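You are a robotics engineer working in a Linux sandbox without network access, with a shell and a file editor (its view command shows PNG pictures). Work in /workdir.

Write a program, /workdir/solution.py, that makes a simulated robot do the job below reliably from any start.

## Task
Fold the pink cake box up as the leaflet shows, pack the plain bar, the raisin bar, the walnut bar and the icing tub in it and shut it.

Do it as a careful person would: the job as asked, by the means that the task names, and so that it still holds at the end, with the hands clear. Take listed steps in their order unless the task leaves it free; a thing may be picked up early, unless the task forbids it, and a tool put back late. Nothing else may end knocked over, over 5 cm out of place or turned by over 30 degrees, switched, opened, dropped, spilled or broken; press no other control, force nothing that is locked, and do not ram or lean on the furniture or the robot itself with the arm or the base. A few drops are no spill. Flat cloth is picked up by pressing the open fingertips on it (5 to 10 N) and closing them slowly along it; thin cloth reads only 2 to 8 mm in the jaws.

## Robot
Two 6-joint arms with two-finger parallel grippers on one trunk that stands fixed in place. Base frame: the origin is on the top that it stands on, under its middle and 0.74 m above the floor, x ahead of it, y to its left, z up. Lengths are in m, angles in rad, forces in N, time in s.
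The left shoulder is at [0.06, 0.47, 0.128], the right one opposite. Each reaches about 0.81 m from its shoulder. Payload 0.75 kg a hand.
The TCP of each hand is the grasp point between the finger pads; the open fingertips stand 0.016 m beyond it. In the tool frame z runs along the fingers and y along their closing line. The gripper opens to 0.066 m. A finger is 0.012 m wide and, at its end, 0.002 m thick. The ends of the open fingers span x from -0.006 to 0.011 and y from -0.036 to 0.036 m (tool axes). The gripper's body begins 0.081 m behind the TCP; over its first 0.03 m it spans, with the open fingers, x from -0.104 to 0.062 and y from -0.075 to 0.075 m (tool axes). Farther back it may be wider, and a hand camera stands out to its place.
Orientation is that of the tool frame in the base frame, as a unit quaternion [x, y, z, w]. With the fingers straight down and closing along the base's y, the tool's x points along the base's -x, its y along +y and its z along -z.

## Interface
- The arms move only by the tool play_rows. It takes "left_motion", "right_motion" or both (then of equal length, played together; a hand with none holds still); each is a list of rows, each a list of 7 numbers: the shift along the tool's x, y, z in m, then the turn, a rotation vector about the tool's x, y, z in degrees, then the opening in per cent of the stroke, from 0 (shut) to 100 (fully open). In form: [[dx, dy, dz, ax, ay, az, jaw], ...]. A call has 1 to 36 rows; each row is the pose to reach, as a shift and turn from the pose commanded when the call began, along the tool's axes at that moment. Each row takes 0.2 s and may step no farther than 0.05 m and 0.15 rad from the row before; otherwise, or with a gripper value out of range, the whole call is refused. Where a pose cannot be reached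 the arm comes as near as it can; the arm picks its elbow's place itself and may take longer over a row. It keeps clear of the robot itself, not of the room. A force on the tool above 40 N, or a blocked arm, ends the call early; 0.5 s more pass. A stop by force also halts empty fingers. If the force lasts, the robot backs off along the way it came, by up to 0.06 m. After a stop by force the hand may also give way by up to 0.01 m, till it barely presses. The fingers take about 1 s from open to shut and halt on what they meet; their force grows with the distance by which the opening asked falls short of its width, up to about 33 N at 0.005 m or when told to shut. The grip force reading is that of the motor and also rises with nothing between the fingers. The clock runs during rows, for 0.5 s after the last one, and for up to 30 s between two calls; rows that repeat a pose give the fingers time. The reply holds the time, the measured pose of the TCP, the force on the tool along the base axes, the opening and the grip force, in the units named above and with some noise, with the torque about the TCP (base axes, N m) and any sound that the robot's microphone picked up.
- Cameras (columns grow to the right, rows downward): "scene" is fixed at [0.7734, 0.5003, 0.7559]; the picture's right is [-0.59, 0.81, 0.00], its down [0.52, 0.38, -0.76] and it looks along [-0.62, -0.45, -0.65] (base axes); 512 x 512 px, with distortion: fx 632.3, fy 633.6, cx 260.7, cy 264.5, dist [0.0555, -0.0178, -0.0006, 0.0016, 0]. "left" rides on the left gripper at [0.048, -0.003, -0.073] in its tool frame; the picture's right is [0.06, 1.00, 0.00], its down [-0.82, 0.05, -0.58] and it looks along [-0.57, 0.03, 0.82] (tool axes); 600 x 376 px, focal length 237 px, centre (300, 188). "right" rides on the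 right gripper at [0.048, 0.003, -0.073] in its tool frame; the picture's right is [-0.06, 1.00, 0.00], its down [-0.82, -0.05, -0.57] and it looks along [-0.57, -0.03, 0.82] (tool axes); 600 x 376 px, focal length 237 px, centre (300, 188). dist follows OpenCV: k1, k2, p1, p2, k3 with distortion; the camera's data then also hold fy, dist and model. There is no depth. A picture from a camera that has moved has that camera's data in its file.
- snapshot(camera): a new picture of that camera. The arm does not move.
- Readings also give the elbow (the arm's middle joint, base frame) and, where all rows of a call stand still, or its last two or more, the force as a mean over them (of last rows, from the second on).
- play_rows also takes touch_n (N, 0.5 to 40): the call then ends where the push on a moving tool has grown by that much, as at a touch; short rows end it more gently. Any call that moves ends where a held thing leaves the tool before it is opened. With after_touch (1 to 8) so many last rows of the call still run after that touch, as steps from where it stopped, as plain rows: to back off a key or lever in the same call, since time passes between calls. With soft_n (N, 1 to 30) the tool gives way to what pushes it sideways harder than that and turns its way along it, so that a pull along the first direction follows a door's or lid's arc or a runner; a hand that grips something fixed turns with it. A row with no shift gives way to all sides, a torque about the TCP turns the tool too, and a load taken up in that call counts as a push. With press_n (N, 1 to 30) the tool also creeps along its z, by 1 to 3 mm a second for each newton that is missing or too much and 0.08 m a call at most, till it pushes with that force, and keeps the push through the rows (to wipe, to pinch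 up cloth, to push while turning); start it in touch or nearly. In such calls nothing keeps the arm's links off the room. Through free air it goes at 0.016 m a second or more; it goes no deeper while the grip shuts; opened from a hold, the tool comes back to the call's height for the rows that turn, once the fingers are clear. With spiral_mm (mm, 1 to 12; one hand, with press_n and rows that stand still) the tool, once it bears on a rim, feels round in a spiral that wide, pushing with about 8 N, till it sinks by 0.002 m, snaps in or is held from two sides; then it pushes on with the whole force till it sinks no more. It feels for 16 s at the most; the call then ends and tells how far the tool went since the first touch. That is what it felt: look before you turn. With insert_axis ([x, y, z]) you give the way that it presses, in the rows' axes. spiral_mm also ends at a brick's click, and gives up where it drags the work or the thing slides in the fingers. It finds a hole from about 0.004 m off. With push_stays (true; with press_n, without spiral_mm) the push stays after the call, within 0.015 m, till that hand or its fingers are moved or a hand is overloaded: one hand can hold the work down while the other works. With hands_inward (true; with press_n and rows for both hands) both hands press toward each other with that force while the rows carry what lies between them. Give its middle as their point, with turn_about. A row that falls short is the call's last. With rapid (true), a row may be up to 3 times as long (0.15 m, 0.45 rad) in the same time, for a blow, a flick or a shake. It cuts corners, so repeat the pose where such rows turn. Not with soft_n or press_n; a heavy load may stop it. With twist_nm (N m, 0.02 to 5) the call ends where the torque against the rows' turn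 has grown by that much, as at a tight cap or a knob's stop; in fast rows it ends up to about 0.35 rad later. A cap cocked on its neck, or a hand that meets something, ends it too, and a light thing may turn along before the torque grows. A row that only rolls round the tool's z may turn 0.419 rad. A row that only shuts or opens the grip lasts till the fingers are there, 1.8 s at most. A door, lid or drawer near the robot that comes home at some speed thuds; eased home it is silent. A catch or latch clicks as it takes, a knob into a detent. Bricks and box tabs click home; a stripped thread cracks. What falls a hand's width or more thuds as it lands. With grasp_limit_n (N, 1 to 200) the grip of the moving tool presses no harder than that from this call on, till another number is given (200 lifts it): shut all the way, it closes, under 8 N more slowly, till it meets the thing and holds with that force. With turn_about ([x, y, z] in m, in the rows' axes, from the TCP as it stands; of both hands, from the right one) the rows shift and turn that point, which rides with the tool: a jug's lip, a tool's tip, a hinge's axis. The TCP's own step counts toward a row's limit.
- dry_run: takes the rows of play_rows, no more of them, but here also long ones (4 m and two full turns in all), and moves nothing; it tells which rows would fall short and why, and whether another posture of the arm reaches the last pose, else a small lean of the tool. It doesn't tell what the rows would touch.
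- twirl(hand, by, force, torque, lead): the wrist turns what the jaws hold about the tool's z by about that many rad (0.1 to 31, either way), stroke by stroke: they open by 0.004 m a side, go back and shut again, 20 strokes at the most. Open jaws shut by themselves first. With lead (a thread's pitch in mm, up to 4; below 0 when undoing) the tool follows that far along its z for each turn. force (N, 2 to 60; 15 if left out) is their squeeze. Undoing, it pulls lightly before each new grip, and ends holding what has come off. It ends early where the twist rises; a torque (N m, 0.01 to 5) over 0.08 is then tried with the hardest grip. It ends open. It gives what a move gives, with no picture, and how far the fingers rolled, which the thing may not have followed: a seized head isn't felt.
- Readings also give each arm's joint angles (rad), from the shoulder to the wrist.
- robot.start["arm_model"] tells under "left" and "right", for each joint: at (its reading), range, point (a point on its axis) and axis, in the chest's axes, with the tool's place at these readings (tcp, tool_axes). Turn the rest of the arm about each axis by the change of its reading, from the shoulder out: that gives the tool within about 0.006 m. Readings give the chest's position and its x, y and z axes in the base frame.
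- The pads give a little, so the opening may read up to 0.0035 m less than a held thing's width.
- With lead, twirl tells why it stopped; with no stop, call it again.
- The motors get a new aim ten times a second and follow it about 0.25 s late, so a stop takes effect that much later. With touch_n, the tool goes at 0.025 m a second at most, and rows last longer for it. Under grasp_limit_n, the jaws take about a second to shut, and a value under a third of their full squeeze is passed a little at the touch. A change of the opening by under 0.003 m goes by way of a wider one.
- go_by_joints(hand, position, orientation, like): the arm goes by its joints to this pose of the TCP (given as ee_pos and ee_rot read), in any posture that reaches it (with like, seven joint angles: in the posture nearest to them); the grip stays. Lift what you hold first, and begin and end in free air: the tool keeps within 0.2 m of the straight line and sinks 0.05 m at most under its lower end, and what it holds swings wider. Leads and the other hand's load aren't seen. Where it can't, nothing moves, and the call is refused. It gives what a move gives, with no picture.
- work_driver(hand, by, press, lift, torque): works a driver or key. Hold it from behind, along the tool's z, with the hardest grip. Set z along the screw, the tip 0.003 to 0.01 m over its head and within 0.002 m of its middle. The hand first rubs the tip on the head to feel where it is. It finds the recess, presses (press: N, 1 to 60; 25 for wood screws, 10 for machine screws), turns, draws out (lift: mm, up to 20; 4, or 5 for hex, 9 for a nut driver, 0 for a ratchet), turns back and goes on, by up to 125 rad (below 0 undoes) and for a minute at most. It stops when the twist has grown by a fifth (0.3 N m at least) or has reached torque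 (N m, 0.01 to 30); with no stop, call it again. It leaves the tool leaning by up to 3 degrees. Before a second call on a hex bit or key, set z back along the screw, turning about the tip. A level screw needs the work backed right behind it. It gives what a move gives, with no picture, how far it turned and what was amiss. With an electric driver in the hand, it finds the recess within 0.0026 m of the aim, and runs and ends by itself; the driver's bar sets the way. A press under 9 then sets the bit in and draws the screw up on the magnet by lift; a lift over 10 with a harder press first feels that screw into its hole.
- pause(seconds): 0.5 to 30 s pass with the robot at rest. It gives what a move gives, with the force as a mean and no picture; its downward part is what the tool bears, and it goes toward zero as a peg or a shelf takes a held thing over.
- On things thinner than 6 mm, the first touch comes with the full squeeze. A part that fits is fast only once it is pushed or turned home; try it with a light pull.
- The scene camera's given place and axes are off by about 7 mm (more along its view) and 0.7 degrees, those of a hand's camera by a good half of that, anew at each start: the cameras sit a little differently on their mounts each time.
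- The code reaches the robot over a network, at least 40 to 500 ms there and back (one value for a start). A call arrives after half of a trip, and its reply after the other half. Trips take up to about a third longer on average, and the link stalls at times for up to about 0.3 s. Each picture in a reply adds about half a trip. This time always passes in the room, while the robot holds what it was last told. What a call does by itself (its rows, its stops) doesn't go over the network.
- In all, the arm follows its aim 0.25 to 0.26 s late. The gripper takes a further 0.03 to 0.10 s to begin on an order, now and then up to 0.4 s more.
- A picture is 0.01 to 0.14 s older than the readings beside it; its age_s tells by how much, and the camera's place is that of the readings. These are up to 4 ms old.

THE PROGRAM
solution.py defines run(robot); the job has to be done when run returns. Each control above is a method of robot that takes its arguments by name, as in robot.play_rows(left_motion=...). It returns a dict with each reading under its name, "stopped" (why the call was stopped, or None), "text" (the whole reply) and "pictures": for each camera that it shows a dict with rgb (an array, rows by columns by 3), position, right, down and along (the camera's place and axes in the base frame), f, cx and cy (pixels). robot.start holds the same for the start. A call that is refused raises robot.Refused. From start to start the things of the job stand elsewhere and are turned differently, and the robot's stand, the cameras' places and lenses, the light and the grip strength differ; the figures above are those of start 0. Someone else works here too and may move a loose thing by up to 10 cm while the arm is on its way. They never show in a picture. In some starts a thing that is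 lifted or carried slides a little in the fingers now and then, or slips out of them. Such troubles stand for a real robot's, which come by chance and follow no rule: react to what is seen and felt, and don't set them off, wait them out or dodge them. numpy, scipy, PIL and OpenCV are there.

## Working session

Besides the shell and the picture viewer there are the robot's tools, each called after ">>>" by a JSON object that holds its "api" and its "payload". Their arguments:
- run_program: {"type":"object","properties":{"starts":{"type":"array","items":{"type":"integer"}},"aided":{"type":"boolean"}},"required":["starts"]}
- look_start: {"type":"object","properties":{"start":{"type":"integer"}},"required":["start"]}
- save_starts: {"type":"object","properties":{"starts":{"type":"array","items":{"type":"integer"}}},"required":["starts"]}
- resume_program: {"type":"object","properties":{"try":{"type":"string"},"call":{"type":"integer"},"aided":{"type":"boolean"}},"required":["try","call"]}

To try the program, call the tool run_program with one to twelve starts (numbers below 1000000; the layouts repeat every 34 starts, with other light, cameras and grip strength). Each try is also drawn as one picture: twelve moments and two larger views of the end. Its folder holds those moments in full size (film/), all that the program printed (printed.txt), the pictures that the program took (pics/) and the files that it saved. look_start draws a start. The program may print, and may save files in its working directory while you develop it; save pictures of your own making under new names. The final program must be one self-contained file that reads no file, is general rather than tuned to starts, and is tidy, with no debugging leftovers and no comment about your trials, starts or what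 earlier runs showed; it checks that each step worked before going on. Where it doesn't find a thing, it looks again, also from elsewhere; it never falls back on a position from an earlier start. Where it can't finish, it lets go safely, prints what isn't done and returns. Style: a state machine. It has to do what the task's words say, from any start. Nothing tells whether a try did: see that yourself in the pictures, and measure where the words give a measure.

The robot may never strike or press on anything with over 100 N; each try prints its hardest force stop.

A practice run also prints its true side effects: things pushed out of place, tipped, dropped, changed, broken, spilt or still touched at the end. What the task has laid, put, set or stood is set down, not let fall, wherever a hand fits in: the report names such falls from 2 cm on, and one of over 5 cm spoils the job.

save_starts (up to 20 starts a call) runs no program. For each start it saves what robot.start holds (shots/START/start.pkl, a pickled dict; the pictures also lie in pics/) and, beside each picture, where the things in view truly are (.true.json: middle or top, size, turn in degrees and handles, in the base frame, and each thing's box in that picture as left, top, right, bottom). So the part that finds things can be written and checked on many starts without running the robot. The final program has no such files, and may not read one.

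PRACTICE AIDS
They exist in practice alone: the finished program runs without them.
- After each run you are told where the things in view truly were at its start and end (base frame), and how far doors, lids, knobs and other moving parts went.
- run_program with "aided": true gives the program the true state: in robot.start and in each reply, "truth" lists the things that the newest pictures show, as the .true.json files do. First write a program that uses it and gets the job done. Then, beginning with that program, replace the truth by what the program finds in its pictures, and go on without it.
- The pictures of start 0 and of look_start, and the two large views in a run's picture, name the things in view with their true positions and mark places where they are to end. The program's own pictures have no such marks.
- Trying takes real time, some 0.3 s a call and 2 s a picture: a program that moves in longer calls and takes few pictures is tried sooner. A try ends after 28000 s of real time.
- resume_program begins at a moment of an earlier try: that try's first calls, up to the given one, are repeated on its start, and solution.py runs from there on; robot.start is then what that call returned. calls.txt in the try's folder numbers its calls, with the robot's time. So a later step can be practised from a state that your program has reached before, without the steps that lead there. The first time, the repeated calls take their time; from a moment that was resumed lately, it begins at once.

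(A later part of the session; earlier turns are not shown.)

```bash
cd /workdir; ls; wc -l src/*.py dev/*.py
```

```text
__pycache__
cal
dev
geo.py
pics
rect.py
runs
shots
solution.py
src
start0
v
  112 src/p0_math.py
   79 src/p1_blank.py
  209 src/p2_rig.py
  235 src/p3_vision.py
  194 src/p4_job.py
   11 dev/base.py
   71 dev/dry.py
   23 dev/e1.py
   15 dev/e10.py
   19 dev/e11.py
   18 dev/e2.py
   22 dev/e3.py
   19 dev/e4.py
   11 dev/e5.py
   17 dev/e6.py
   19 dev/e7.py
    9 dev/e8.py
   18 dev/e9.py
   33 dev/errfit.py
   21 dev/ex.py
   78 dev/fitcal.py
   33 dev/kin.py
   73 dev/lib.py
  107 dev/model.py
   19 dev/prof.py
   31 dev/servo.py
   24 dev/servo2.py
   18 dev/show.py
   33 dev/st.py
    8 dev/t.py
    5 dev/t_dry.py
   16 dev/t_edge.py
   12 dev/t_k.py
    7 dev/t_scene.py
   16 dev/t_tips.py
   99 dev/xl.py
 1734 total
```

```bash
cd /workdir; cat src/p0_math.py src/p1_blank.py src/p2_rig.py
```

```text
"""Fold the pink cake box, pack it and shut it.

Lengths are in mm, hinge and tool angles in degrees, joint angles in rad. A side is +1 (left) or -1 (right).
The box frame lies in the middle of the box's floor, x toward the front wall, y toward the left wall.
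"""
import cv2
import numpy as np
from scipy import ndimage
from scipy.optimize import least_squares
from scipy.spatial.transform import Rotation

LEFT, RIGHT = 1, -1
SIDES = (RIGHT, LEFT)
UP = np.array([0.0, 0.0, 1.0])


class Failed(Exception):
    """A step cannot be finished."""


# ---------------------------------------------------------------- geometry

def vec(*values):
    return np.array(values, float)


def unit(v):
    return v / (np.linalg.norm(v, axis=-1, keepdims=True) + 1e-12)


def turn(rotvec):
    return Rotation.from_rotvec(rotvec).as_matrix()


def turn_of(matrix):
    return Rotation.from_matrix(matrix).as_rotvec()


def rx(a):
    c, s = np.cos(a), np.sin(a)
    return np.array([[1, 0, 0], [0, c, -s], [0, s, c]])


def ry(a):
    c, s = np.cos(a), np.sin(a)
    return np.array([[c, 0, s], [0, 1, 0], [-s, 0, c]])


def rz(a):
    c, s = np.cos(a), np.sin(a)
    return np.array([[c, -s, 0], [s, c, 0], [0, 0, 1]])


def sin(degrees):
    return np.sin(np.radians(degrees))


def cos(degrees):
    return np.cos(np.radians(degrees))


def wrap(angle, period=360.0):
    return (angle + period / 2) % period - period / 2


# ---------------------------------------------------------------- the arms' kinematics

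TOOL_AXES = np.array([[0, 0, 1.0], [0, 1, 0], [-1, 0, 0]])
UPPER_ARM, ELBOW_OFFSET, FOREARM, HAND, FINGERTIP = 300.0, 60.0, 300.0, 199.7, 16.0
JOINT_RANGE = np.array([[-3.05, 3.05], [-1.81, 1.22], [0.04, 3.1], [-3.05, 3.05], [-1.83, 2.19], [-3.05, 3.05]])
STROKE = 66.0


def tool(heading, pitch, roll=0.0):
    """The fingers point along a heading, pitch below level; with no roll the jaws close level, camera beneath."""
    return rz(np.radians(heading)) @ ry(np.radians(pitch)) @ TOOL_AXES @ rz(np.radians(roll))


def chain(side, q):
    """Axes and places of the six joints, and the pose of the fingertips."""
    shoulder = vec(60, 470 * side, 128)
    waist = rz(-side * q[0])
    elbow = shoulder + waist @ ry(q[1]) @ vec(ELBOW_OFFSET, 0, UPPER_ARM)
    forearm = waist @ ry(q[1] + q[2] - np.pi / 2) @ rx(-side * q[3])
    wrist = elbow + forearm[:, 0] * FOREARM
    hand = forearm @ ry(q[4]) @ rx(-side * q[5]) @ TOOL_AXES
    axes = np.array([-side * UP, waist[:, 1], waist[:, 1], -side * forearm[:, 0], forearm[:, 1], -side * hand[:, 2]])
    places = np.array([shoulder, shoulder, elbow, wrist, wrist, wrist])
    return axes, places, wrist + hand[:, 2] * (HAND + FINGERTIP), hand


def forward(side, q):
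    return chain(side, q)[2:]


def inverse(side, tip, hand, near):
    """The joint angles nearest to near that put the fingertips at a pose."""
    wrist = tip - hand[:, 2] * (HAND + FINGERTIP) - vec(60, 470 * side, 128)
    upper, bend = np.hypot(UPPER_ARM, ELBOW_OFFSET), np.arctan2(ELBOW_OFFSET, UPPER_ARM)
    reach = np.linalg.norm(wrist)
    if reach > upper + FOREARM - 0.5:
        raise Failed("a pose is out of reach")
    heading = np.arctan2(wrist[1], wrist[0])
    lift = np.arccos((upper ** 2 + reach ** 2 - FOREARM ** 2) / (2 * upper * reach))
    q1 = np.arctan2(np.hypot(*wrist[:2]), wrist[2]) - lift - bend
    q2 = np.pi + bend - np.arccos((upper ** 2 + FOREARM ** 2 - reach ** 2) / (2 * upper * FOREARM))
    m = (rz(heading) @ ry(q1 + q2 - np.pi / 2)).T @ hand @ TOOL_AXES.T
    options = [vec(-side * heading, q1, q2, -side * np.arctan2(g * m[1, 0], -g * m[2, 0]),
                   g * np.arccos(np.clip(m[0, 0], -1, 1)), -side * np.arctan2(g * m[0, 1], g * m[0, 2]))
               for g in (1, -1)]
    return min(options, key=lambda q: np.abs(wrap(q - near, 2 * np.pi))[3:] @ vec(1, 1, 0.3))


# ---------------------------------------------------------------- the blank

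def blank_panels():
    """Each panel's parent, a point on its crease, the crease's axis and its outline, on the flat blank."""
    def across(*half):
        return list(half) + [(x, -y) for x, y in reversed(half)]

    panels = {
        "floor": (None, None, None, across((-61, 96), (61, 96))),
        "front": ("floor", (61, 0), (0, -1), across((61, 93.5), (117, 93.5), (117, 10), (110, 7), (107, 0.1))),
        "back": ("floor", (-61, 0), (0, 1), across((-118, 93.5), (-61, 93.5))),
        "lid": ("back", (-118, 0), (0, 1), across((-238, 88), (-118, 88))),
        "tuck": ("lid", (-238, 0), (0, 1), across((-289, 70), (-285, 79.5), (-276, 83.5), (-238, 83.5))),
    }
    ear = [(63, 93.5), (115.5, 93.5), (113.5, 125), (100.5, 150), (66, 150), (63, 147)]
    wing = [(-119.5, 88), (-124.5, 101), (-137.5, 115), (-155, 127.5), (-171, 136), (-215, 136), (-231.5, 88)]
    for s in SIDES:
        for kind, parent, crease, outline in (
                ("front ear", "front", 93.5, ear),
                ("back ear", "back", 93.5, [(-x, y) for x, y in ear]),
                ("wing", "lid", 88, wing),
                ("outer", "floor", 96, [(-61, 96), (61, 96), (61, 153), (-61, 153)]),
                ("top", ("outer", s), 153, [(-59, 153), (59, 153), (59, 157.7), (-59, 157.7)]),
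                ("inner", ("top", s), 157.7, [(-57.5, 157.7), (57.5, 157.7), (55.5, 213), (-55.5, 213)])):
            panels[kind, s] = (parent, (0, s * crease), (s, 0), [(x, s * y) for x, y in outline])
    return panels


PANELS = blank_panels()
HINGES = [name for name in PANELS if name != "floor"]
HALF_CARD = 1.0


def rim_samples(outline, spacing=4.0):
    """Points along an outline, each with the outline's direction there."""
    corners = np.array([(x, y, 0.0) for x, y in outline])
    points, ways = [], []
    for a, b in zip(corners, np.roll(corners, -1, 0)):
        count = int(np.linalg.norm(b - a) / spacing)
        points += [a + (b - a) * (k + 0.5) / count for k in range(count)]
        ways += [unit(b - a)] * count
    return np.array(points), np.array(ways)


RIMS = {name: rim_samples(panel[3]) for name, panel in PANELS.items()}


class Box:
    """Where the box lies and how far each crease is bent."""

    def __init__(self, x, y, yaw, angles=None):
        self.place = vec(x, y, yaw)
        self.angles = {name: 0.0 for name in HINGES} | (angles or {})

    def bent(self, angles):
        return Box(*self.place, self.angles | angles)

    @property
    def axes(self):
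        return rz(np.radians(self.place[2]))

    def at(self, *point):
        return self.axes @ vec(*point) + vec(*self.place[:2], 0)

    def frames(self):
        """For each panel, the turn and shift that take its place on the flat blank into the base frame."""
        frames = {"floor": (self.axes, self.at(0, 0, HALF_CARD))}
        for name in HINGES:
            parent, crease, axis, _ = PANELS[name]
            axes, shift = frames[parent]
            bend, crease = turn(vec(*axis, 0) * np.radians(self.angles[name])), vec(*crease, 0)
            frames[name] = (axes @ bend, shift + axes @ (crease - bend @ crease))
        return frames

    def outlines(self):
        return {name: np.array([(x, y, 0.0) for x, y in PANELS[name][3]]) @ axes.T + shift
                for name, (axes, shift) in self.frames().items()}


# ---------------------------------------------------------------- moving the arms

JOINT_FRICTION = vec(1.7, 12, 8, 2.7, 4, 2.7) / 1000
JOINT_STIFFNESS = vec(70, 170, 185, 100, 130, 9) * 1000
ROWS_PER_CALL = 36


def camera_mount(side):
    """Place and axes of a hand's camera in the frame of the fingertips."""
    along = unit(vec(-0.574, 0.034 * side, 0.818))
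    right = vec(0.06 * side, 0.998, 0)
    right = unit(right - along * (right @ along))
    return vec(47.7, -2.7 * side, -73.2 - FINGERTIP), np.column_stack([right, np.cross(along, right), along])


def sag(side, q):
    """How far each joint's command lies beyond the joint when it only bears the arm."""
    axes, places, _, hand = chain(side, q)

    def rise(joint, arm):
        return np.cross(axes[joint], arm)[2]

    return vec(0, 44e-6 * rise(1, places[3] - places[1]), 23e-6 * rise(2, places[3] - places[2]),
               rise(3, 0.010 * hand[:, 2] - 0.0023 * hand[:, 0]), rise(4, 0.004 * hand[:, 2] - 0.001 * hand[:, 0]), 0)


def give(side, q, force):
    """How far each joint's command must lead for the fingertips to push with a force."""
    axes, places, tip, _ = chain(side, q)
    return np.cross(axes, tip - places) @ force / JOINT_STIFFNESS


class Arm:
    """One arm: its readings, their errors, and what it is believed to have been told."""

    def __init__(self, side, reading):
        self.side, self.name = side, "left" if side == LEFT else "right"
        self.errors = np.zeros(15)  # joint offsets, shift of the base, shift and turn of the camera
        self.way = np.zeros(6)  # the way each joint last went, -1 to 1
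        self.jaw = STROKE
        self.read(reading)
        self.resync()

    def read(self, reading):
        self.q = np.delete(reading[self.name + "_joint angles"], 2)
        self.force = vec(*reading[self.name + "_force"])
        self.width = 1000 * reading[self.name + "_width"]

    def resync(self):
        """Take the arm as standing free where it is read."""
        self.aim = self.q.copy()
        self.told = self.q + sag(self.side, self.q) + JOINT_FRICTION * self.way

    def pose(self, q=None, errors=None):
        """True pose of the fingertips."""
        errors = self.errors if errors is None else errors
        tip, hand = forward(self.side, (self.q if q is None else q) + errors[:6])
        return tip + errors[6:9], hand

    def camera(self, q, errors=None):
        errors = self.errors if errors is None else errors
        (tip, hand), (place, axes) = self.pose(q, errors), camera_mount(self.side)
        return tip + hand @ (place + errors[9:12]), hand @ turn(errors[12:15]) @ axes

    def joints(self, tip, hand, near=None):
        near = self.aim if near is None else near
        return inverse(self.side, tip - self.errors[6:9], hand, near) - self.errors[:6]

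    def leaning(self, waypoint, force):
        """The waypoint to command so that the fingertips rest at this one while they push with a force."""
        tip, hand, jaw = waypoint
        q = self.joints(tip, hand)
        return (*self.pose(q + give(self.side, q, force)), jaw)

    def line(self, waypoints, step=20.0, swing=7.0, after=None):
        """Rows along straight lines through (tip, hand, jaw) waypoints; None keeps a part as it is."""
        q, jaw = after[-1] if after else (self.aim, self.jaw)
        (tip, hand), rows = self.pose(q), []
        for waypoint in waypoints:
            new_tip, new_hand, new_jaw = (*waypoint, None, None)[:3]
            shift = np.zeros(3) if new_tip is None else new_tip - tip
            twist = np.zeros(3) if new_hand is None else turn_of(new_hand @ hand.T)
            opening = 0.0 if new_jaw is None else new_jaw - jaw
            count = int(max(np.linalg.norm(shift) / step, np.degrees(np.linalg.norm(twist)) / swing,
                            abs(opening) / 13) + 0.999) or 1
            for k in np.arange(1, count + 1) / count:
                q = self.joints(tip + shift * k, turn(twist * k) @ hand, q)
                rows.append((q, jaw + opening * k))
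            tip, hand, jaw = tip + shift, turn(twist) @ hand, jaw + opening
        return rows

    def still(self, count):
        return [(self.aim, self.jaw)] * count

    def sweep(self, goal, jaw=None):
        """Rows straight through the joints to a posture."""
        poses = [forward(self.side, self.aim + (goal - self.aim) * k / 12) for k in range(13)]
        count = int(12 * max(max(np.linalg.norm(b[0] - a[0]) / 36, np.linalg.norm(turn_of(b[1] @ a[1].T)) / 0.115)
                             for a, b in zip(poses, poses[1:]))) + 1
        return [(self.aim + (goal - self.aim) * (k + 1) / count, self.jaw if jaw is None else jaw)
                for k in range(count)]

    def encode(self, rows):
        """Rows as the robot takes them, led by what sag and friction will take away."""
        tip, hand = forward(self.side, self.told)
        origin, motion = tip - hand[:, 2] * FINGERTIP, []
        for q, jaw in rows:
            if (q < JOINT_RANGE[:, 0]).any() or (q > JOINT_RANGE[:, 1]).any():
                raise Failed(f"a pose is beyond the joints of the {self.name} arm")
            self.way = np.clip(self.way + (q - self.aim) / 0.002, -1, 1)
            self.aim, self.jaw = q, jaw
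            self.told = q + sag(self.side, q) + JOINT_FRICTION * self.way
            new_tip, new_hand = forward(self.side, self.told)
            shift = hand.T @ (new_tip - new_hand[:, 2] * FINGERTIP - origin) / 1000
            motion.append([*map(float, shift), *map(float, np.degrees(turn_of(hand.T @ new_hand))),
                           float(np.clip(100 * jaw / STROKE, 0, 100))])
        return motion


class Rig:
    """Both arms and the cameras."""

    def __init__(self, robot):
        self.robot = robot
        self.arms = {side: Arm(side, robot.start) for side in SIDES}
        self.scene_pose = None
        self.reply = robot.start

    def take(self, reply):
        self.reply = reply
        for arm in self.arms.values():
            arm.read(reply)

    def play(self, rows, free=True, **options):
        """Play rows of one arm or both; tells why they were stopped, if they were."""
        length = max(map(len, rows.values()))
        rows = {arm: own + own[-1:] * (length - len(own)) for arm, own in rows.items()}
        for first in range(0, length, ROWS_PER_CALL):
            motions = {arm.name + "_motion": arm.encode(own[first:first + ROWS_PER_CALL]) for arm, own in rows.items()}
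            self.take(self.robot.play_rows(**motions, **options))
            if self.reply["stopped"]:
                break
        if free or self.reply["stopped"]:
            for arm in rows:
                arm.resync()
        return self.reply["stopped"]

    def move(self, arm, *waypoints, step=20.0, swing=7.0, free=True, **options):
        return self.play({arm: arm.line(waypoints, step, swing)}, free, **options)

    def settle(self, arm, tip, hand, tolerance=1.2):
        """Take out what a move through free air has left undone."""
        for _ in range(3):
            now_tip, now_hand = arm.pose()
            if np.linalg.norm(now_tip - tip) < tolerance and np.linalg.norm(turn_of(hand @ now_hand.T)) < 0.02:
                break
            self.move(arm, (tip, hand), (None,))

    def reach(self, arm, *waypoints, **options):
        self.move(arm, *waypoints, **options)
        self.settle(arm, *waypoints[-1][:2])

    def swing(self, arm, goal, jaw=None):
        """Go to a posture straight through the joints."""
        if goal[4] * arm.q[4] < 0:
            tip, hand = forward(arm.side, goal)
            self.take(self.robot.go_by_joints(
                hand=arm.name, position=list(map(float, (tip - hand[:, 2] * FINGERTIP) / 1000)),
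                orientation=list(map(float, Rotation.from_matrix(hand).as_quat())),
                like=list(map(float, np.insert(goal, 2, 0.0)))))
            arm.resync()
        self.play({arm: arm.sweep(goal, jaw)})

    def swing_to(self, arm, tip, hand, jaw=None, wrist=1):
        """Swing to a pose with the wrist bent the usual way (1) or the other (-1)."""
        goal = arm.joints(tip, hand)
        if goal[4] * wrist < 0:
            goal = arm.joints(tip, hand, goal * vec(1, 1, 1, 1, -1, 1) + vec(0, 0, 0, np.pi, 0, np.pi))
        self.swing(arm, goal, jaw)

    def press(self, rows, force):
        """Play rows while pressing down on what lies just below the fingertips."""
        down = unit(sum(forward(arm.side, arm.told)[1].T @ -UP for arm in rows))
        return self.play(rows, False, press_n=force, insert_axis=list(map(float, down)))

    def pin(self, arm, force):
        """Press straight down on what lies just below the fingertips, and keep pressing."""
        tip, hand = forward(arm.side, arm.told)
        way = unit(forward(arm.side, arm.told + give(arm.side, arm.told, -UP))[0] - tip)
        return self.play({arm: arm.still(12)}, False, press_n=float(force * -way[2]), push_stays=True,
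                         insert_axis=list(map(float, hand.T @ way)))

    def pause(self, seconds):
        self.take(self.robot.pause(seconds=seconds))

    def look(self, arm=None):
        """A new picture of a hand's camera, or of the scene camera."""
        name = arm.name if arm else "scene"
        view = View(self.robot.snapshot(camera=name)["pictures"][name])
        if arm:
            place, axes = camera_mount(arm.side)
            hand = view.axes @ axes.T
            view.arm, view.q = arm, inverse(arm.side, view.place - hand @ place, hand, arm.q)
            view.place, view.axes = arm.camera(view.q)
        elif self.scene_pose:
            view.place, view.axes = self.scene_pose
        return view
```

```bash
cd /workdir; cat src/p3_vision.py src/p4_job.py
```

```text
# ---------------------------------------------------------------- seeing the card

def sample(image, uv):
    return ndimage.map_coordinates(image, [uv[..., 1], uv[..., 0]], order=1, mode="nearest")


class View:
    """A picture, its camera, and which of its pixels show card or bare table."""

    def __init__(self, picture):
        self.rgb = np.asarray(picture["rgb"])
        self.place = 1000 * vec(*picture["position"])
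        self.axes = Rotation.from_matrix(np.column_stack([picture[k] for k in ("right", "down", "along")])).as_matrix()
        self.focal = vec(picture["f"], picture.get("fy") or picture["f"])
        self.centre = vec(picture["cx"], picture["cy"])
        self.lens = picture.get("dist")
        self.arm = self.q = None
        red, green, blue = np.moveaxis(cv2.GaussianBlur(self.rgb.astype(np.float32), (0, 0), 0.7) + 4, 2, 0)
        self.magenta, self.warmth, self.light = np.log(red * blue / green ** 2), np.log(red / blue), red
        self.rosiness = (red + blue) / 2 - green
        likely = (self.magenta > 0.17) & (red > 110) & (np.abs(self.warmth - 0.25) < 0.3)
        magenta, warmth = (np.median(self.magenta[likely]), np.median(self.warmth[likely])) if likely.sum() > 300 \
            else (0.33, 0.25)
        self.card = ((self.magenta > magenta - 0.17) & (np.abs(self.warmth - warmth - 0.03) < 0.2)
                     & (red > 70)).astype(np.float32)
        self.table = ((self.magenta < magenta - 0.39) & (np.abs(self.warmth - warmth + 0.25) < 0.2)
                      & (green > 60)).astype(np.float32)

    def project(self, points):
        local = (points - self.place) @ self.axes
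        depth = np.maximum(local[..., 2], 5.0)
        x, y = local[..., 0] / depth, local[..., 1] / depth
        if self.lens is not None:
            k1, k2, p1, p2, k3 = self.lens
            r = np.minimum(x * x + y * y, 1.0)
            gain = 1 + k1 * r + k2 * r ** 2 + k3 * r ** 3
            x, y = x * gain + 2 * p1 * x * y + p2 * (r + 2 * x * x), y * gain + p1 * (r + 2 * y * y) + 2 * p2 * x * y
        return np.stack([x, y], -1) * self.focal + self.centre

    def holds(self, uv):
        rows, columns = self.card.shape
        return (uv[..., 0] > 1) & (uv[..., 0] < columns - 2) & (uv[..., 1] > 1) & (uv[..., 1] < rows - 2)

    def cover(self, polygons):
        """Mask of what some polygons in space cover in the picture."""
        mask = np.zeros(self.card.shape, np.uint8)
        for corners in polygons:
            depth, kept = (corners - self.place) @ self.axes[:, 2] - 10, []
            for a, b, da, db in zip(corners, np.roll(corners, -1, 0), depth, np.roll(depth, -1)):
                kept += [a] * int(da > 0) + ([a + (b - a) * da / (da - db)] if da * db < 0 else [])
            if len(kept) > 2:
                cv2.fillPoly(mask, [np.round(self.project(np.array(kept)) * 8).astype(np.int32)], 1, cv2.LINE_8, 3)
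        return mask

    def on_plane(self, image, xs, ys, height):
        """An image laid out on a level plane: rows along x, columns along y."""
        grid = np.stack(np.meshgrid(xs, ys, [height], indexing="ij"), -1)[:, :, 0]
        uv = self.project(grid)
        uv[(grid - self.place) @ self.axes[:, 2] < 10] = -9
        return cv2.remap(image, *np.moveaxis(uv.astype(np.float32), 2, 0), cv2.INTER_LINEAR)


def find_blank(views, cell=4.0):
    """The flat blank's rough place, by trying every place and turn on the table; and the share of it that shows."""
    xs, ys = np.arange(-320, 720, cell), np.arange(-640, 560, cell)
    card = np.max([view.on_plane(view.card, xs, ys, 2) for view in views], 0)
    table = np.max([view.on_plane(view.table, xs, ys, 2) for view in views], 0)
    half, best = int(320 / cell), (-np.inf, None)
    for yaw in range(-60, 61, 2):
        shape = np.zeros((2 * half + 1, 2 * half + 1), np.float32)
        for corners in Box(0, 0, yaw).outlines().values():
            cv2.fillPoly(shape, [np.round((corners[:, 1::-1] / cell + half) * 8).astype(np.int32)], 1, cv2.LINE_8, 3)
        border = cv2.dilate(shape, np.ones((9, 9))) - shape
        score = (cv2.matchTemplate(card, shape - border, cv2.TM_CCORR)
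                 - cv2.matchTemplate(table, shape, cv2.TM_CCORR)) / shape.sum()
        i, j = np.unravel_index(np.argmax(score), score.shape)
        if score[i, j] > best[0]:
            best = (score[i, j], Box(xs[i + half], ys[j + half], yaw))
    return best[1], best[0]


def find_table_edge(views):
    """The x at which the table's top ends in front."""
    xs, ys = np.arange(240, 460, 1.0), np.arange(-420, 420, 2.0)
    votes = 0
    for view in views:
        table = view.on_plane(view.table, xs, ys, 0)
        other = view.on_plane(1 - np.maximum(view.table, view.card), xs, ys, 0)
        inside, beyond = (ndimage.uniform_filter1d(a, 16, 0) for a in (table, other))
        votes = votes + (inside[:-16] * beyond[16:]).sum(1)
    return float(xs[np.argmax(votes) + 8] - 0.5)


def match_edges(view, box, radius):
    """Pair the box's silhouette with the card's edges in a picture: points, panels, gradients and misses in px."""
    frames, outlines = box.frames(), box.outlines()
    points = np.vstack([RIMS[name][0] @ axes.T + shift for name, (axes, shift) in frames.items()])
    ways = np.vstack([RIMS[name][1] @ axes.T for name, (axes, _) in frames.items()])
    owners = np.concatenate([[k] * len(RIMS[name][0]) for k, name in enumerate(frames)])
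    faces = np.array([axes[:, 2] for axes, _ in frames.values()])[owners]
    uv = view.project(points)
    slope = np.stack([view.project(points + e * 0.1) - uv for e in np.eye(3)], -1) * 10
    normal = unit(np.einsum("nij,nj->ni", slope, ways)) @ np.array([[0, 1], [-1, 0]])
    cover = view.cover(outlines.values()).astype(np.float32)
    sides = [np.max([sample(cover, uv + s * d * normal) for d in (2.5, 5)], 0) > 0.3 for s in (1, -1)]
    normal[sides[0]] *= -1
    gradient = np.einsum("ni,nij->nj", normal, slope)
    keep = (sides[0] != sides[1]) & view.holds(uv) & ((points - view.place) @ view.axes[:, 2] > 25)
    points, owners, normal, gradient, uv, faces = (a[keep] for a in (points, owners, normal, gradient, uv, faces))
    uv = uv + normal * HALF_CARD * np.abs((gradient * faces).sum(1))[:, None]

    offsets = np.arange(-radius - 3, radius + 3.1, 0.5)
    line = uv[:, None] + offsets[:, None] * normal[:, None]
    card, bare, inside = (np.cumsum(np.pad(a, ((0, 0), (1, 0))), 1) / 6 for a in (
        sample(view.card, line), sample(view.table, line), view.holds(line).astype(float)))
    score = (2 * card[:, 6:-6] - card[:, :-12] - card[:, 12:]) * (inside[:, 12:] - inside[:, :-12] > 1.99)
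    offsets, each = offsets[5:-6] + 0.25, np.arange(len(uv))
    best = np.argmax(score + 0.3 * (bare[:, 12:] - bare[:, 6:-6]) - 0.3 * np.abs(offsets) / radius, 1)
    miss = offsets[best]
    profile = sample(view.rosiness, uv[:, None] + (miss[:, None] + np.arange(-3, 3.1, 0.5))[..., None] * normal[:, None])
    high, low = profile[:, :2].mean(1)[:, None], profile[:, -2:].mean(1)[:, None]
    miss = miss + 6.5 * (np.clip((profile - low) / np.maximum(high - low, 1), 0, 1).mean(1) - 0.5)
    beyond = uv + (miss + 3)[:, None] * normal
    weight = np.where(sample(view.table, beyond) > 0.5, 1.0, np.where(sample(view.light, beyond) > 75, 0.4, 0.1))
    weight = weight * (score[each, best] > 0.7)
    return points, owners, gradient, miss, weight


def fit_box(views, box, radii, place_sd=(1e-3,) * 3, angle_sd=None, camera_sd=(1.0, 0.004)):
    """Move the box, its creases and the cameras, each within its doubt, till the silhouettes fit the pictures.

    Gives the box, the information matrix (box, creases, cameras) and the number of edge points that agree.
    """
    angle_sd = angle_sd or {}
    box, names, order = box.bent({}), list(angle_sd), list(PANELS)
    first = 3 + len(names)
    prior = 1 / vec(*place_sd, *angle_sd.values(), *([camera_sd[0]] * 3 + [camera_sd[1]] * 3) * len(views)) ** 2
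    total = np.zeros(len(prior))
    carried = {name: [name] for name in names}
    for family in carried.values():
        for name in HINGES:
            family += [name] if PANELS[name][0] in family else []
    for radius in radii:
        frames, blocks = box.frames(), []
        for k, view in enumerate(views):
            points, owners, gradient, miss, weight = match_edges(view, box, radius)
            slopes = np.zeros((len(points), len(prior)))
            slopes[:, :2] = gradient[:, :2]
            slopes[:, 2] = np.radians(np.cross(points - box.at(0, 0, 0), gradient)[:, 2])
            for column, name in enumerate(names, 3):
                (axes, shift), (_, crease, axis, _) = frames[name], PANELS[name]
                moment = np.cross(points - axes @ vec(*crease, 0) - shift, gradient) @ (axes @ vec(*axis, 0))
                slopes[:, column] = np.radians(moment) * np.isin(owners, [order.index(n) for n in carried[name]])
            slopes[:, first + 6 * k:first + 6 * k + 6] = -np.c_[gradient, np.cross(points - view.place, gradient)]
            blocks.append((slopes, miss, weight))
        slopes, miss, weight = (np.concatenate(parts) for parts in zip(*blocks))
        scale, trust = max(radius / 4, 0.7), weight / (1 + (miss / radius) ** 2)
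        for _ in range(6):
            information = slopes.T @ (slopes * trust[:, None]) / (2 * scale) ** 2
            step = np.linalg.solve(information + np.diag(prior), slopes.T @ (trust * miss) / (2 * scale) ** 2 - prior * total)
            trust = weight / (1 + ((miss - slopes @ step) / scale) ** 2) ** 2
        total += step
        box.place += step[:3]
        for name, change in zip(names, step[3:]):
            box.angles[name] += change
        for view, change in zip(views, step[first:].reshape(-1, 6)):
            view.place, view.axes = view.place + change[:3], turn(change[3:]) @ view.axes
    return box, information, float(trust.sum())


ERROR_SD = vec(0.012, 0.012, 0.012, 0.06, 0.05, 0.06, 5, 5, 5, 3, 3, 3, 0.005, 0.005, 0.005)


FINGER_CORNERS = np.array([[7.0, -33.3, 0], [7.0, 33.3, 0]])


def corner_rays(arm, errors):
    """Where the far corners of the open fingertips lie before the hand's camera, at unit depth."""
    place, axes = camera_mount(arm.side)
    local = (FINGER_CORNERS - place - errors[9:12]) @ turn(errors[12:15]) @ axes
    return local[:, :2] / local[:, 2:]


def find_fingertips(arm, views):
    """The same corners as the pictures show them: the fingers are what stays dark in all of them."""
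    light = np.percentile([view.light for view in views], 85, axis=0)
    rays = []
    for ray, inward in zip(corner_rays(arm, np.zeros(15)), (1, -1)):
        offsets = np.stack(np.meshgrid(*[np.arange(-28, 28, 0.25)] * 2), -1)
        uv = ray * views[0].focal + views[0].centre + offsets
        patch = sample(light, uv)
        dark = uv[patch < 0.45 * np.percentile(patch, 2) + 0.55 * np.percentile(patch, 90)]
        if not 0.03 < len(dark) / patch.size < 0.7:
            return None
        rays.append((dark[np.argmax(dark @ vec(0.55 * inward, -0.84))] - views[0].centre) / views[0].focal)
    return np.array(rays)


def calibrate(rig, box, sightings, fingertips):
    """The arms' errors and the blank's place that best explain where the hand cameras were seen to be.

    A sighting is (arm, joints, camera place and axes in the box frame, root of their information matrix).
    """
    def misfit(x):
        errors, there = {RIGHT: x[3:18] * ERROR_SD, LEFT: x[18:] * ERROR_SD}, Box(*(box.place + x[:3]))
        parts = [x[:3] / 50, x[3:]]
        for arm, q, place, axes, root in sightings:
            own_place, own_axes = arm.camera(q, errors[arm.side])
            miss = root @ np.r_[there.axes.T @ (own_place - there.at(0, 0, 0)) - place,
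                                turn_of(there.axes.T @ own_axes @ axes.T)]
            parts.append(miss / (1 + (miss @ miss) / 20) ** 0.35)
        for arm, rays in fingertips.items():
            miss = (corner_rays(arm, errors[arm.side]) - rays).ravel() / 0.005
            parts.append(miss / (1 + (miss @ miss) / 20) ** 0.35)
        return np.concatenate(parts)

    start = np.r_[np.zeros(3), rig.arms[RIGHT].errors / ERROR_SD, rig.arms[LEFT].errors / ERROR_SD]
    result = least_squares(misfit, start, method="lm", xtol=1e-4, ftol=1e-4)
    rig.arms[RIGHT].errors, rig.arms[LEFT].errors = result.x[3:18] * ERROR_SD, result.x[18:] * ERROR_SD
    return Box(*(box.place + result.x[:3])), result.fun[33:]


def sight(view, box, doubt):
    """Where a hand's camera was, seen from the flat blank; None if too little of the blank shows."""
    radii = [r for r in (50, 50, 35, 35, 25, 18, 12, 8, 6, 4, 3, 3) if r <= 50 * doubt]
    _, information, support = fit_box([view], box, radii, camera_sd=(20 * doubt, 0.08 * doubt))
    if support < 40:
        return None
    into_box = np.kron(np.eye(2), box.axes.T)
    spread = np.linalg.inv(information[3:, 3:] + np.diag([1e-4] * 3 + [10.0] * 3))
    spread = into_box @ spread @ into_box.T + np.diag([0.6 ** 2] * 3 + [0.002 ** 2] * 3)
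    return (view.arm, view.q, box.axes.T @ (view.place - box.at(0, 0, 0)), box.axes.T @ view.axes,
            np.linalg.inv(np.linalg.cholesky(spread)))



# ---------------------------------------------------------------- the job

SURVEY = ((0, 88, 0, 330), (0, 70, 0, 210), (20, 75, 70, 260), (10, 55, 90, 220), (35, 55, 0, 260), (-15, 50, 0, 280),
          (-10, 60, -80, 230), (0, 80, -90, 200))
PARKED = vec(0.2, -0.45, 1.75, 0, 1.7, 0)
LIFTING_PLACE = vec(-68, -108, 25)  # x from the table's edge, y, yaw: the lid is clear of the robot's pole
WORKING_PLACE = vec(-75, -95, 0)


def facing(side, heading, pitch, roll=0.0):
    """A tool that points from its arm's side toward the other; headings above 0 turn it toward the robot."""
    return tool(-side * (90 + heading), pitch, -side * roll)


def ramp(x, xs, ys):
    return float(np.interp(x, xs, ys))


class Job:
    def __init__(self, robot):
        self.rig = Rig(robot)
        self.arms = self.rig.arms
        self.box = self.edge = None

    # ------------------------------------------------------------ moves in the frame of the box

    def station(self, side, point, attitude, jaw=0.0, panel="floor", angles=None, finger=None):
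        """A waypoint in a panel's frame, y toward the arm's side; with finger, the point is the fingertip that way."""
        axes, shift = self.box.bent(angles or {}).frames()[panel]
        hand, tip = facing(side, *attitude), vec(point[0], side * point[1], point[2] - HALF_CARD * (panel == "floor"))
        if finger is not None:
            tip -= hand[:, 1] * np.sign(hand[:, 1] @ (vec(*finger) * (1, side, 1))) * jaw / 2
        return axes @ tip + shift, axes @ hand, jaw

    def enter(self, side, waypoint, offset=(0, 0, 90), wrist=1):
        """Swing to a place beside a waypoint, and go straight in from there."""
        tip, hand, jaw = waypoint
        self.rig.swing_to(self.arms[side], tip + self.box.axes @ (vec(*offset) * (1, side, 1)), hand, jaw, wrist)
        self.rig.reach(self.arms[side], waypoint)

    def pushing(self, side, waypoint, force):
        """A waypoint at which the fingertips push with a force that is given in the box frame."""
        return self.arms[side].leaning(waypoint, self.box.axes @ (vec(*force) * (1, side, 1)))

    def follow(self, side, waypoints, step=7.0, swing=5.0):
        """Go through waypoints in touch with the card."""
        return self.rig.move(self.arms[side], *waypoints, step=step, swing=swing, free=False)

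    def leave(self, side, *offsets, jaw=None):
        """Draw a hand off by offsets, the first one slowly."""
        arm = self.arms[side]
        arm.resync()
        tips = [arm.pose()[0] + self.box.axes @ (vec(*offset) * (1, side, 1)) for offset in offsets]
        rows = arm.line([(tips[0], None, jaw)], 8)
        self.rig.play({arm: rows + arm.line([(tip,) for tip in tips[1:]], 25, after=rows)})

    def park(self, *sides):
        for side in sides:
            if self.arms[side].q[4] < 0:
                self.rig.swing(self.arms[side], PARKED)
        self.rig.play({self.arms[side]: self.arms[side].sweep(PARKED, STROKE) for side in sides})

    def hold(self, side, x, y, attitude=(0, 50, 0), force=16):
        """Pin the card to the table with the shut fingertips."""
        arm = self.arms[side]
        self.enter(side, self.station(side, (x, y, 6), attitude), (0, 20, 100))
        self.rig.pin(arm, force)

    def release(self, side):
        self.leave(side, (0, 0, 25), (0, 20, 110))

    def aim_camera(self, arm, target, hand, distance):
        """Swing a hand to where its camera sees a point just beyond the fingertips."""
        place = hand @ camera_mount(arm.side)[0]
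        self.rig.swing_to(arm, target + unit(place) * distance - place, hand, STROKE)

    def observe(self):
        pass

    def note(self, *words):
        pass

    # ------------------------------------------------------------ the steps

    def find(self):
        self.park(*SIDES)
        self.box, share = find_blank([self.rig.look()])

    def survey(self):
        """Learn each arm's errors from pictures of the flat blank."""
        sightings, fingertips, seen_from = [], {}, []
        for side in SIDES:
            arm, views = self.arms[side], []
            for heading, pitch, roll, distance in SURVEY:
                target = vec(max(self.box.place[0] - 10, 200), max(self.box.place[1], -60), 0)
                self.aim_camera(arm, target, facing(side, heading, pitch, roll), distance)
                views.append(self.rig.look(arm))
                seen = sight(views[-1], self.box, 1.0 if sum(s[0] is arm for s in sightings) < 3 else 0.5)
                if seen:
                    sightings.append(seen)
                    self.box, _ = calibrate(self.rig, self.box, sightings, fingertips)
            rays = find_fingertips(arm, views)
            if rays is not None:
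                fingertips[arm] = rays
            seen_from += views
            self.park(side)
        self.box, misses = calibrate(self.rig, self.box, sightings, fingertips)
        for view in seen_from:
            view.place, view.axes = view.arm.camera(view.q)
        self.edge = find_table_edge(seen_from)
        self.note("survey", np.linalg.norm(misses[:6 * len(sightings)].reshape(-1, 6), axis=1), misses[6 * len(sightings):], self.edge)

    def drag(self, goal):
        """Slide the blank to a place with a fingertip on each side wall."""
        start, arms = self.box.place, list(self.arms.values())
        goal = goal + vec(self.edge, 0, 0)
        way = goal - start

        def spot(side, place):
            return Box(*place).at(-12, 118 * side, 7)

        for side in SIDES:
            self.enter(side, (spot(side, start), facing(side, 0, 66), 0), (0, 25, 100))
        self.rig.press({arm: arm.still(8) for arm in arms}, 5)
        slip = {arm: spot(arm.side, start) - arm.pose()[0] for arm in arms}
        shares = np.linspace(0, 1, int(np.hypot(*way[:2]) / 7 + abs(way[2]) / 3) + 3)[1:]
        places = [start + way * vec(min(k / 0.7, 1), min(k / 0.7, 1), max(k - 0.2, 0) / 0.8) for k in shares]
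        self.rig.press({arm: arm.line([(spot(arm.side, place),) for place in places], 50) for arm in arms}, 5)
        for _ in range(3):
            misses = {arm: (spot(arm.side, goal) - arm.pose()[0] - slip[arm]) * (1, 1, 0) for arm in arms}
            self.note("drag", *misses.values())
            if max(map(np.linalg.norm, misses.values())) < 3:
                break
            self.rig.press({arm: arm.line([(arm.pose(arm.aim)[0] + misses[arm],), (None,)], 4) for arm in arms}, 5)
        self.box = Box(*goal, self.box.angles)
        for side in SIDES:
            self.release(side)

    def back_wall(self):
        """Tip the blank over the table's edge, slip a finger under the lid, raise it, grip it and overbend the wall."""
        self.enter(LEFT, self.station(LEFT, (106, -75, 6), (0, 54, 0)), (0, 20, 70))
        self.follow(LEFT, [self.station(LEFT, (104, -75, -13), (0, 54, 0))], 2)
        self.note("seesaw")

        def spatula(wall, lid, jaw, force):
            point = (ramp(wall, (10, 50), (-128, -138)), ramp(wall, (10, 50), (82, 68)), -jaw / 60)
            attitude = (ramp(wall, (15, 55), (0, -20)), ramp(wall, (5, 55), (30, 0)), -90)
            waypoint = self.station(RIGHT, point, attitude, jaw, "lid", {"back": wall, "lid": lid}, (0, 0, -1))
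            return self.pushing(RIGHT, waypoint, vec(sin(wall), 0, cos(wall)) * force)

        self.enter(RIGHT, self.station(RIGHT, (-129, 140, 5), (0, 30, -90), 60, finger=(0, 0, -1)), (0, 0, 150), -1)
        self.follow(RIGHT, [self.station(RIGHT, (-128, 84, 5), (0, 30, -90), 60, finger=(0, 0, -1))], 10)
        self.note("under")
        self.leave(LEFT, (0, 0, 18), (0, 0, 60))
        self.hold(LEFT, 28, -10, (30, 52, 0), 20)
        self.note("held")
        self.follow(RIGHT, [spatula(angle, 0, 60, 2.5) for angle in range(10, 71, 10)])
        self.note("raised", {"back": 70})
        self.follow(RIGHT, [spatula(75, 0, 4, 2.5)] + [spatula(75, 0, 0, 2.5)] * 4)
        self.note("gripped")
        self.follow(RIGHT, [spatula(angle, ramp(angle, (80, 130, 150), (0, -50, -80)), 0, ramp(angle, (80, 110, 150), (3.5, 6, 8)))
                            for angle in np.linspace(80, 150, 8)])
        self.note("over", {"back": 148, "lid": -76})
        self.rig.pause(6)
        self.note("paused")
        self.follow(RIGHT, [spatula(angle, ramp(angle, (82, 150), (-38, -80)), 0, ramp(angle, (82, 150), (0, 5)))
                            for angle in np.linspace(142, 82, 6)]
                    + [self.station(RIGHT, (-138, 68, 0), (-20, 0, -90), 40, "lid", {"back": 82, "lid": -38})])
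        self.note("opened", {"back": 82, "lid": -40})
        self.leave(RIGHT, (-8, 35, 8), (-18, 80, 18), (0, 80, 130))
        self.release(LEFT)
        self.park(*SIDES)
        self.note("done")

    def front_wall(self):
        """Come up under the front wall where it hangs over the edge, and push it over."""
        self.hold(LEFT, -16, 62, (15, 56, 0))

        def push(angle):
            radius = ramp(angle, (10, 90), (52, 44))
            point = (61 + radius * cos(angle) + 5 * sin(angle), 25, 1 + radius * sin(angle) - 5 * cos(angle))
            waypoint = self.station(RIGHT, point, (50, ramp(angle, (90, 160), (40, 52)), 0))
            return self.pushing(RIGHT, waypoint, vec(-sin(angle), 0, cos(angle)) * ramp(angle, (0, 40, 150), (1, 3.5, 6)))

        self.enter(RIGHT, self.station(RIGHT, (135, 25, -18), (50, 40, 0)))
        self.follow(RIGHT, [self.station(RIGHT, (114, 25, -14), (50, 40, 0))] + [push(a) for a in range(15, 151, 15)])
        self.note("over", {"front": 145})
        self.rig.pause(5)
        self.note("paused")
        self.follow(RIGHT, [push(a) for a in range(135, 59, -15)])
        self.note("rest", {"front": 82})
        self.leave(RIGHT, (15, 10, 10), (30, 30, 80))
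```

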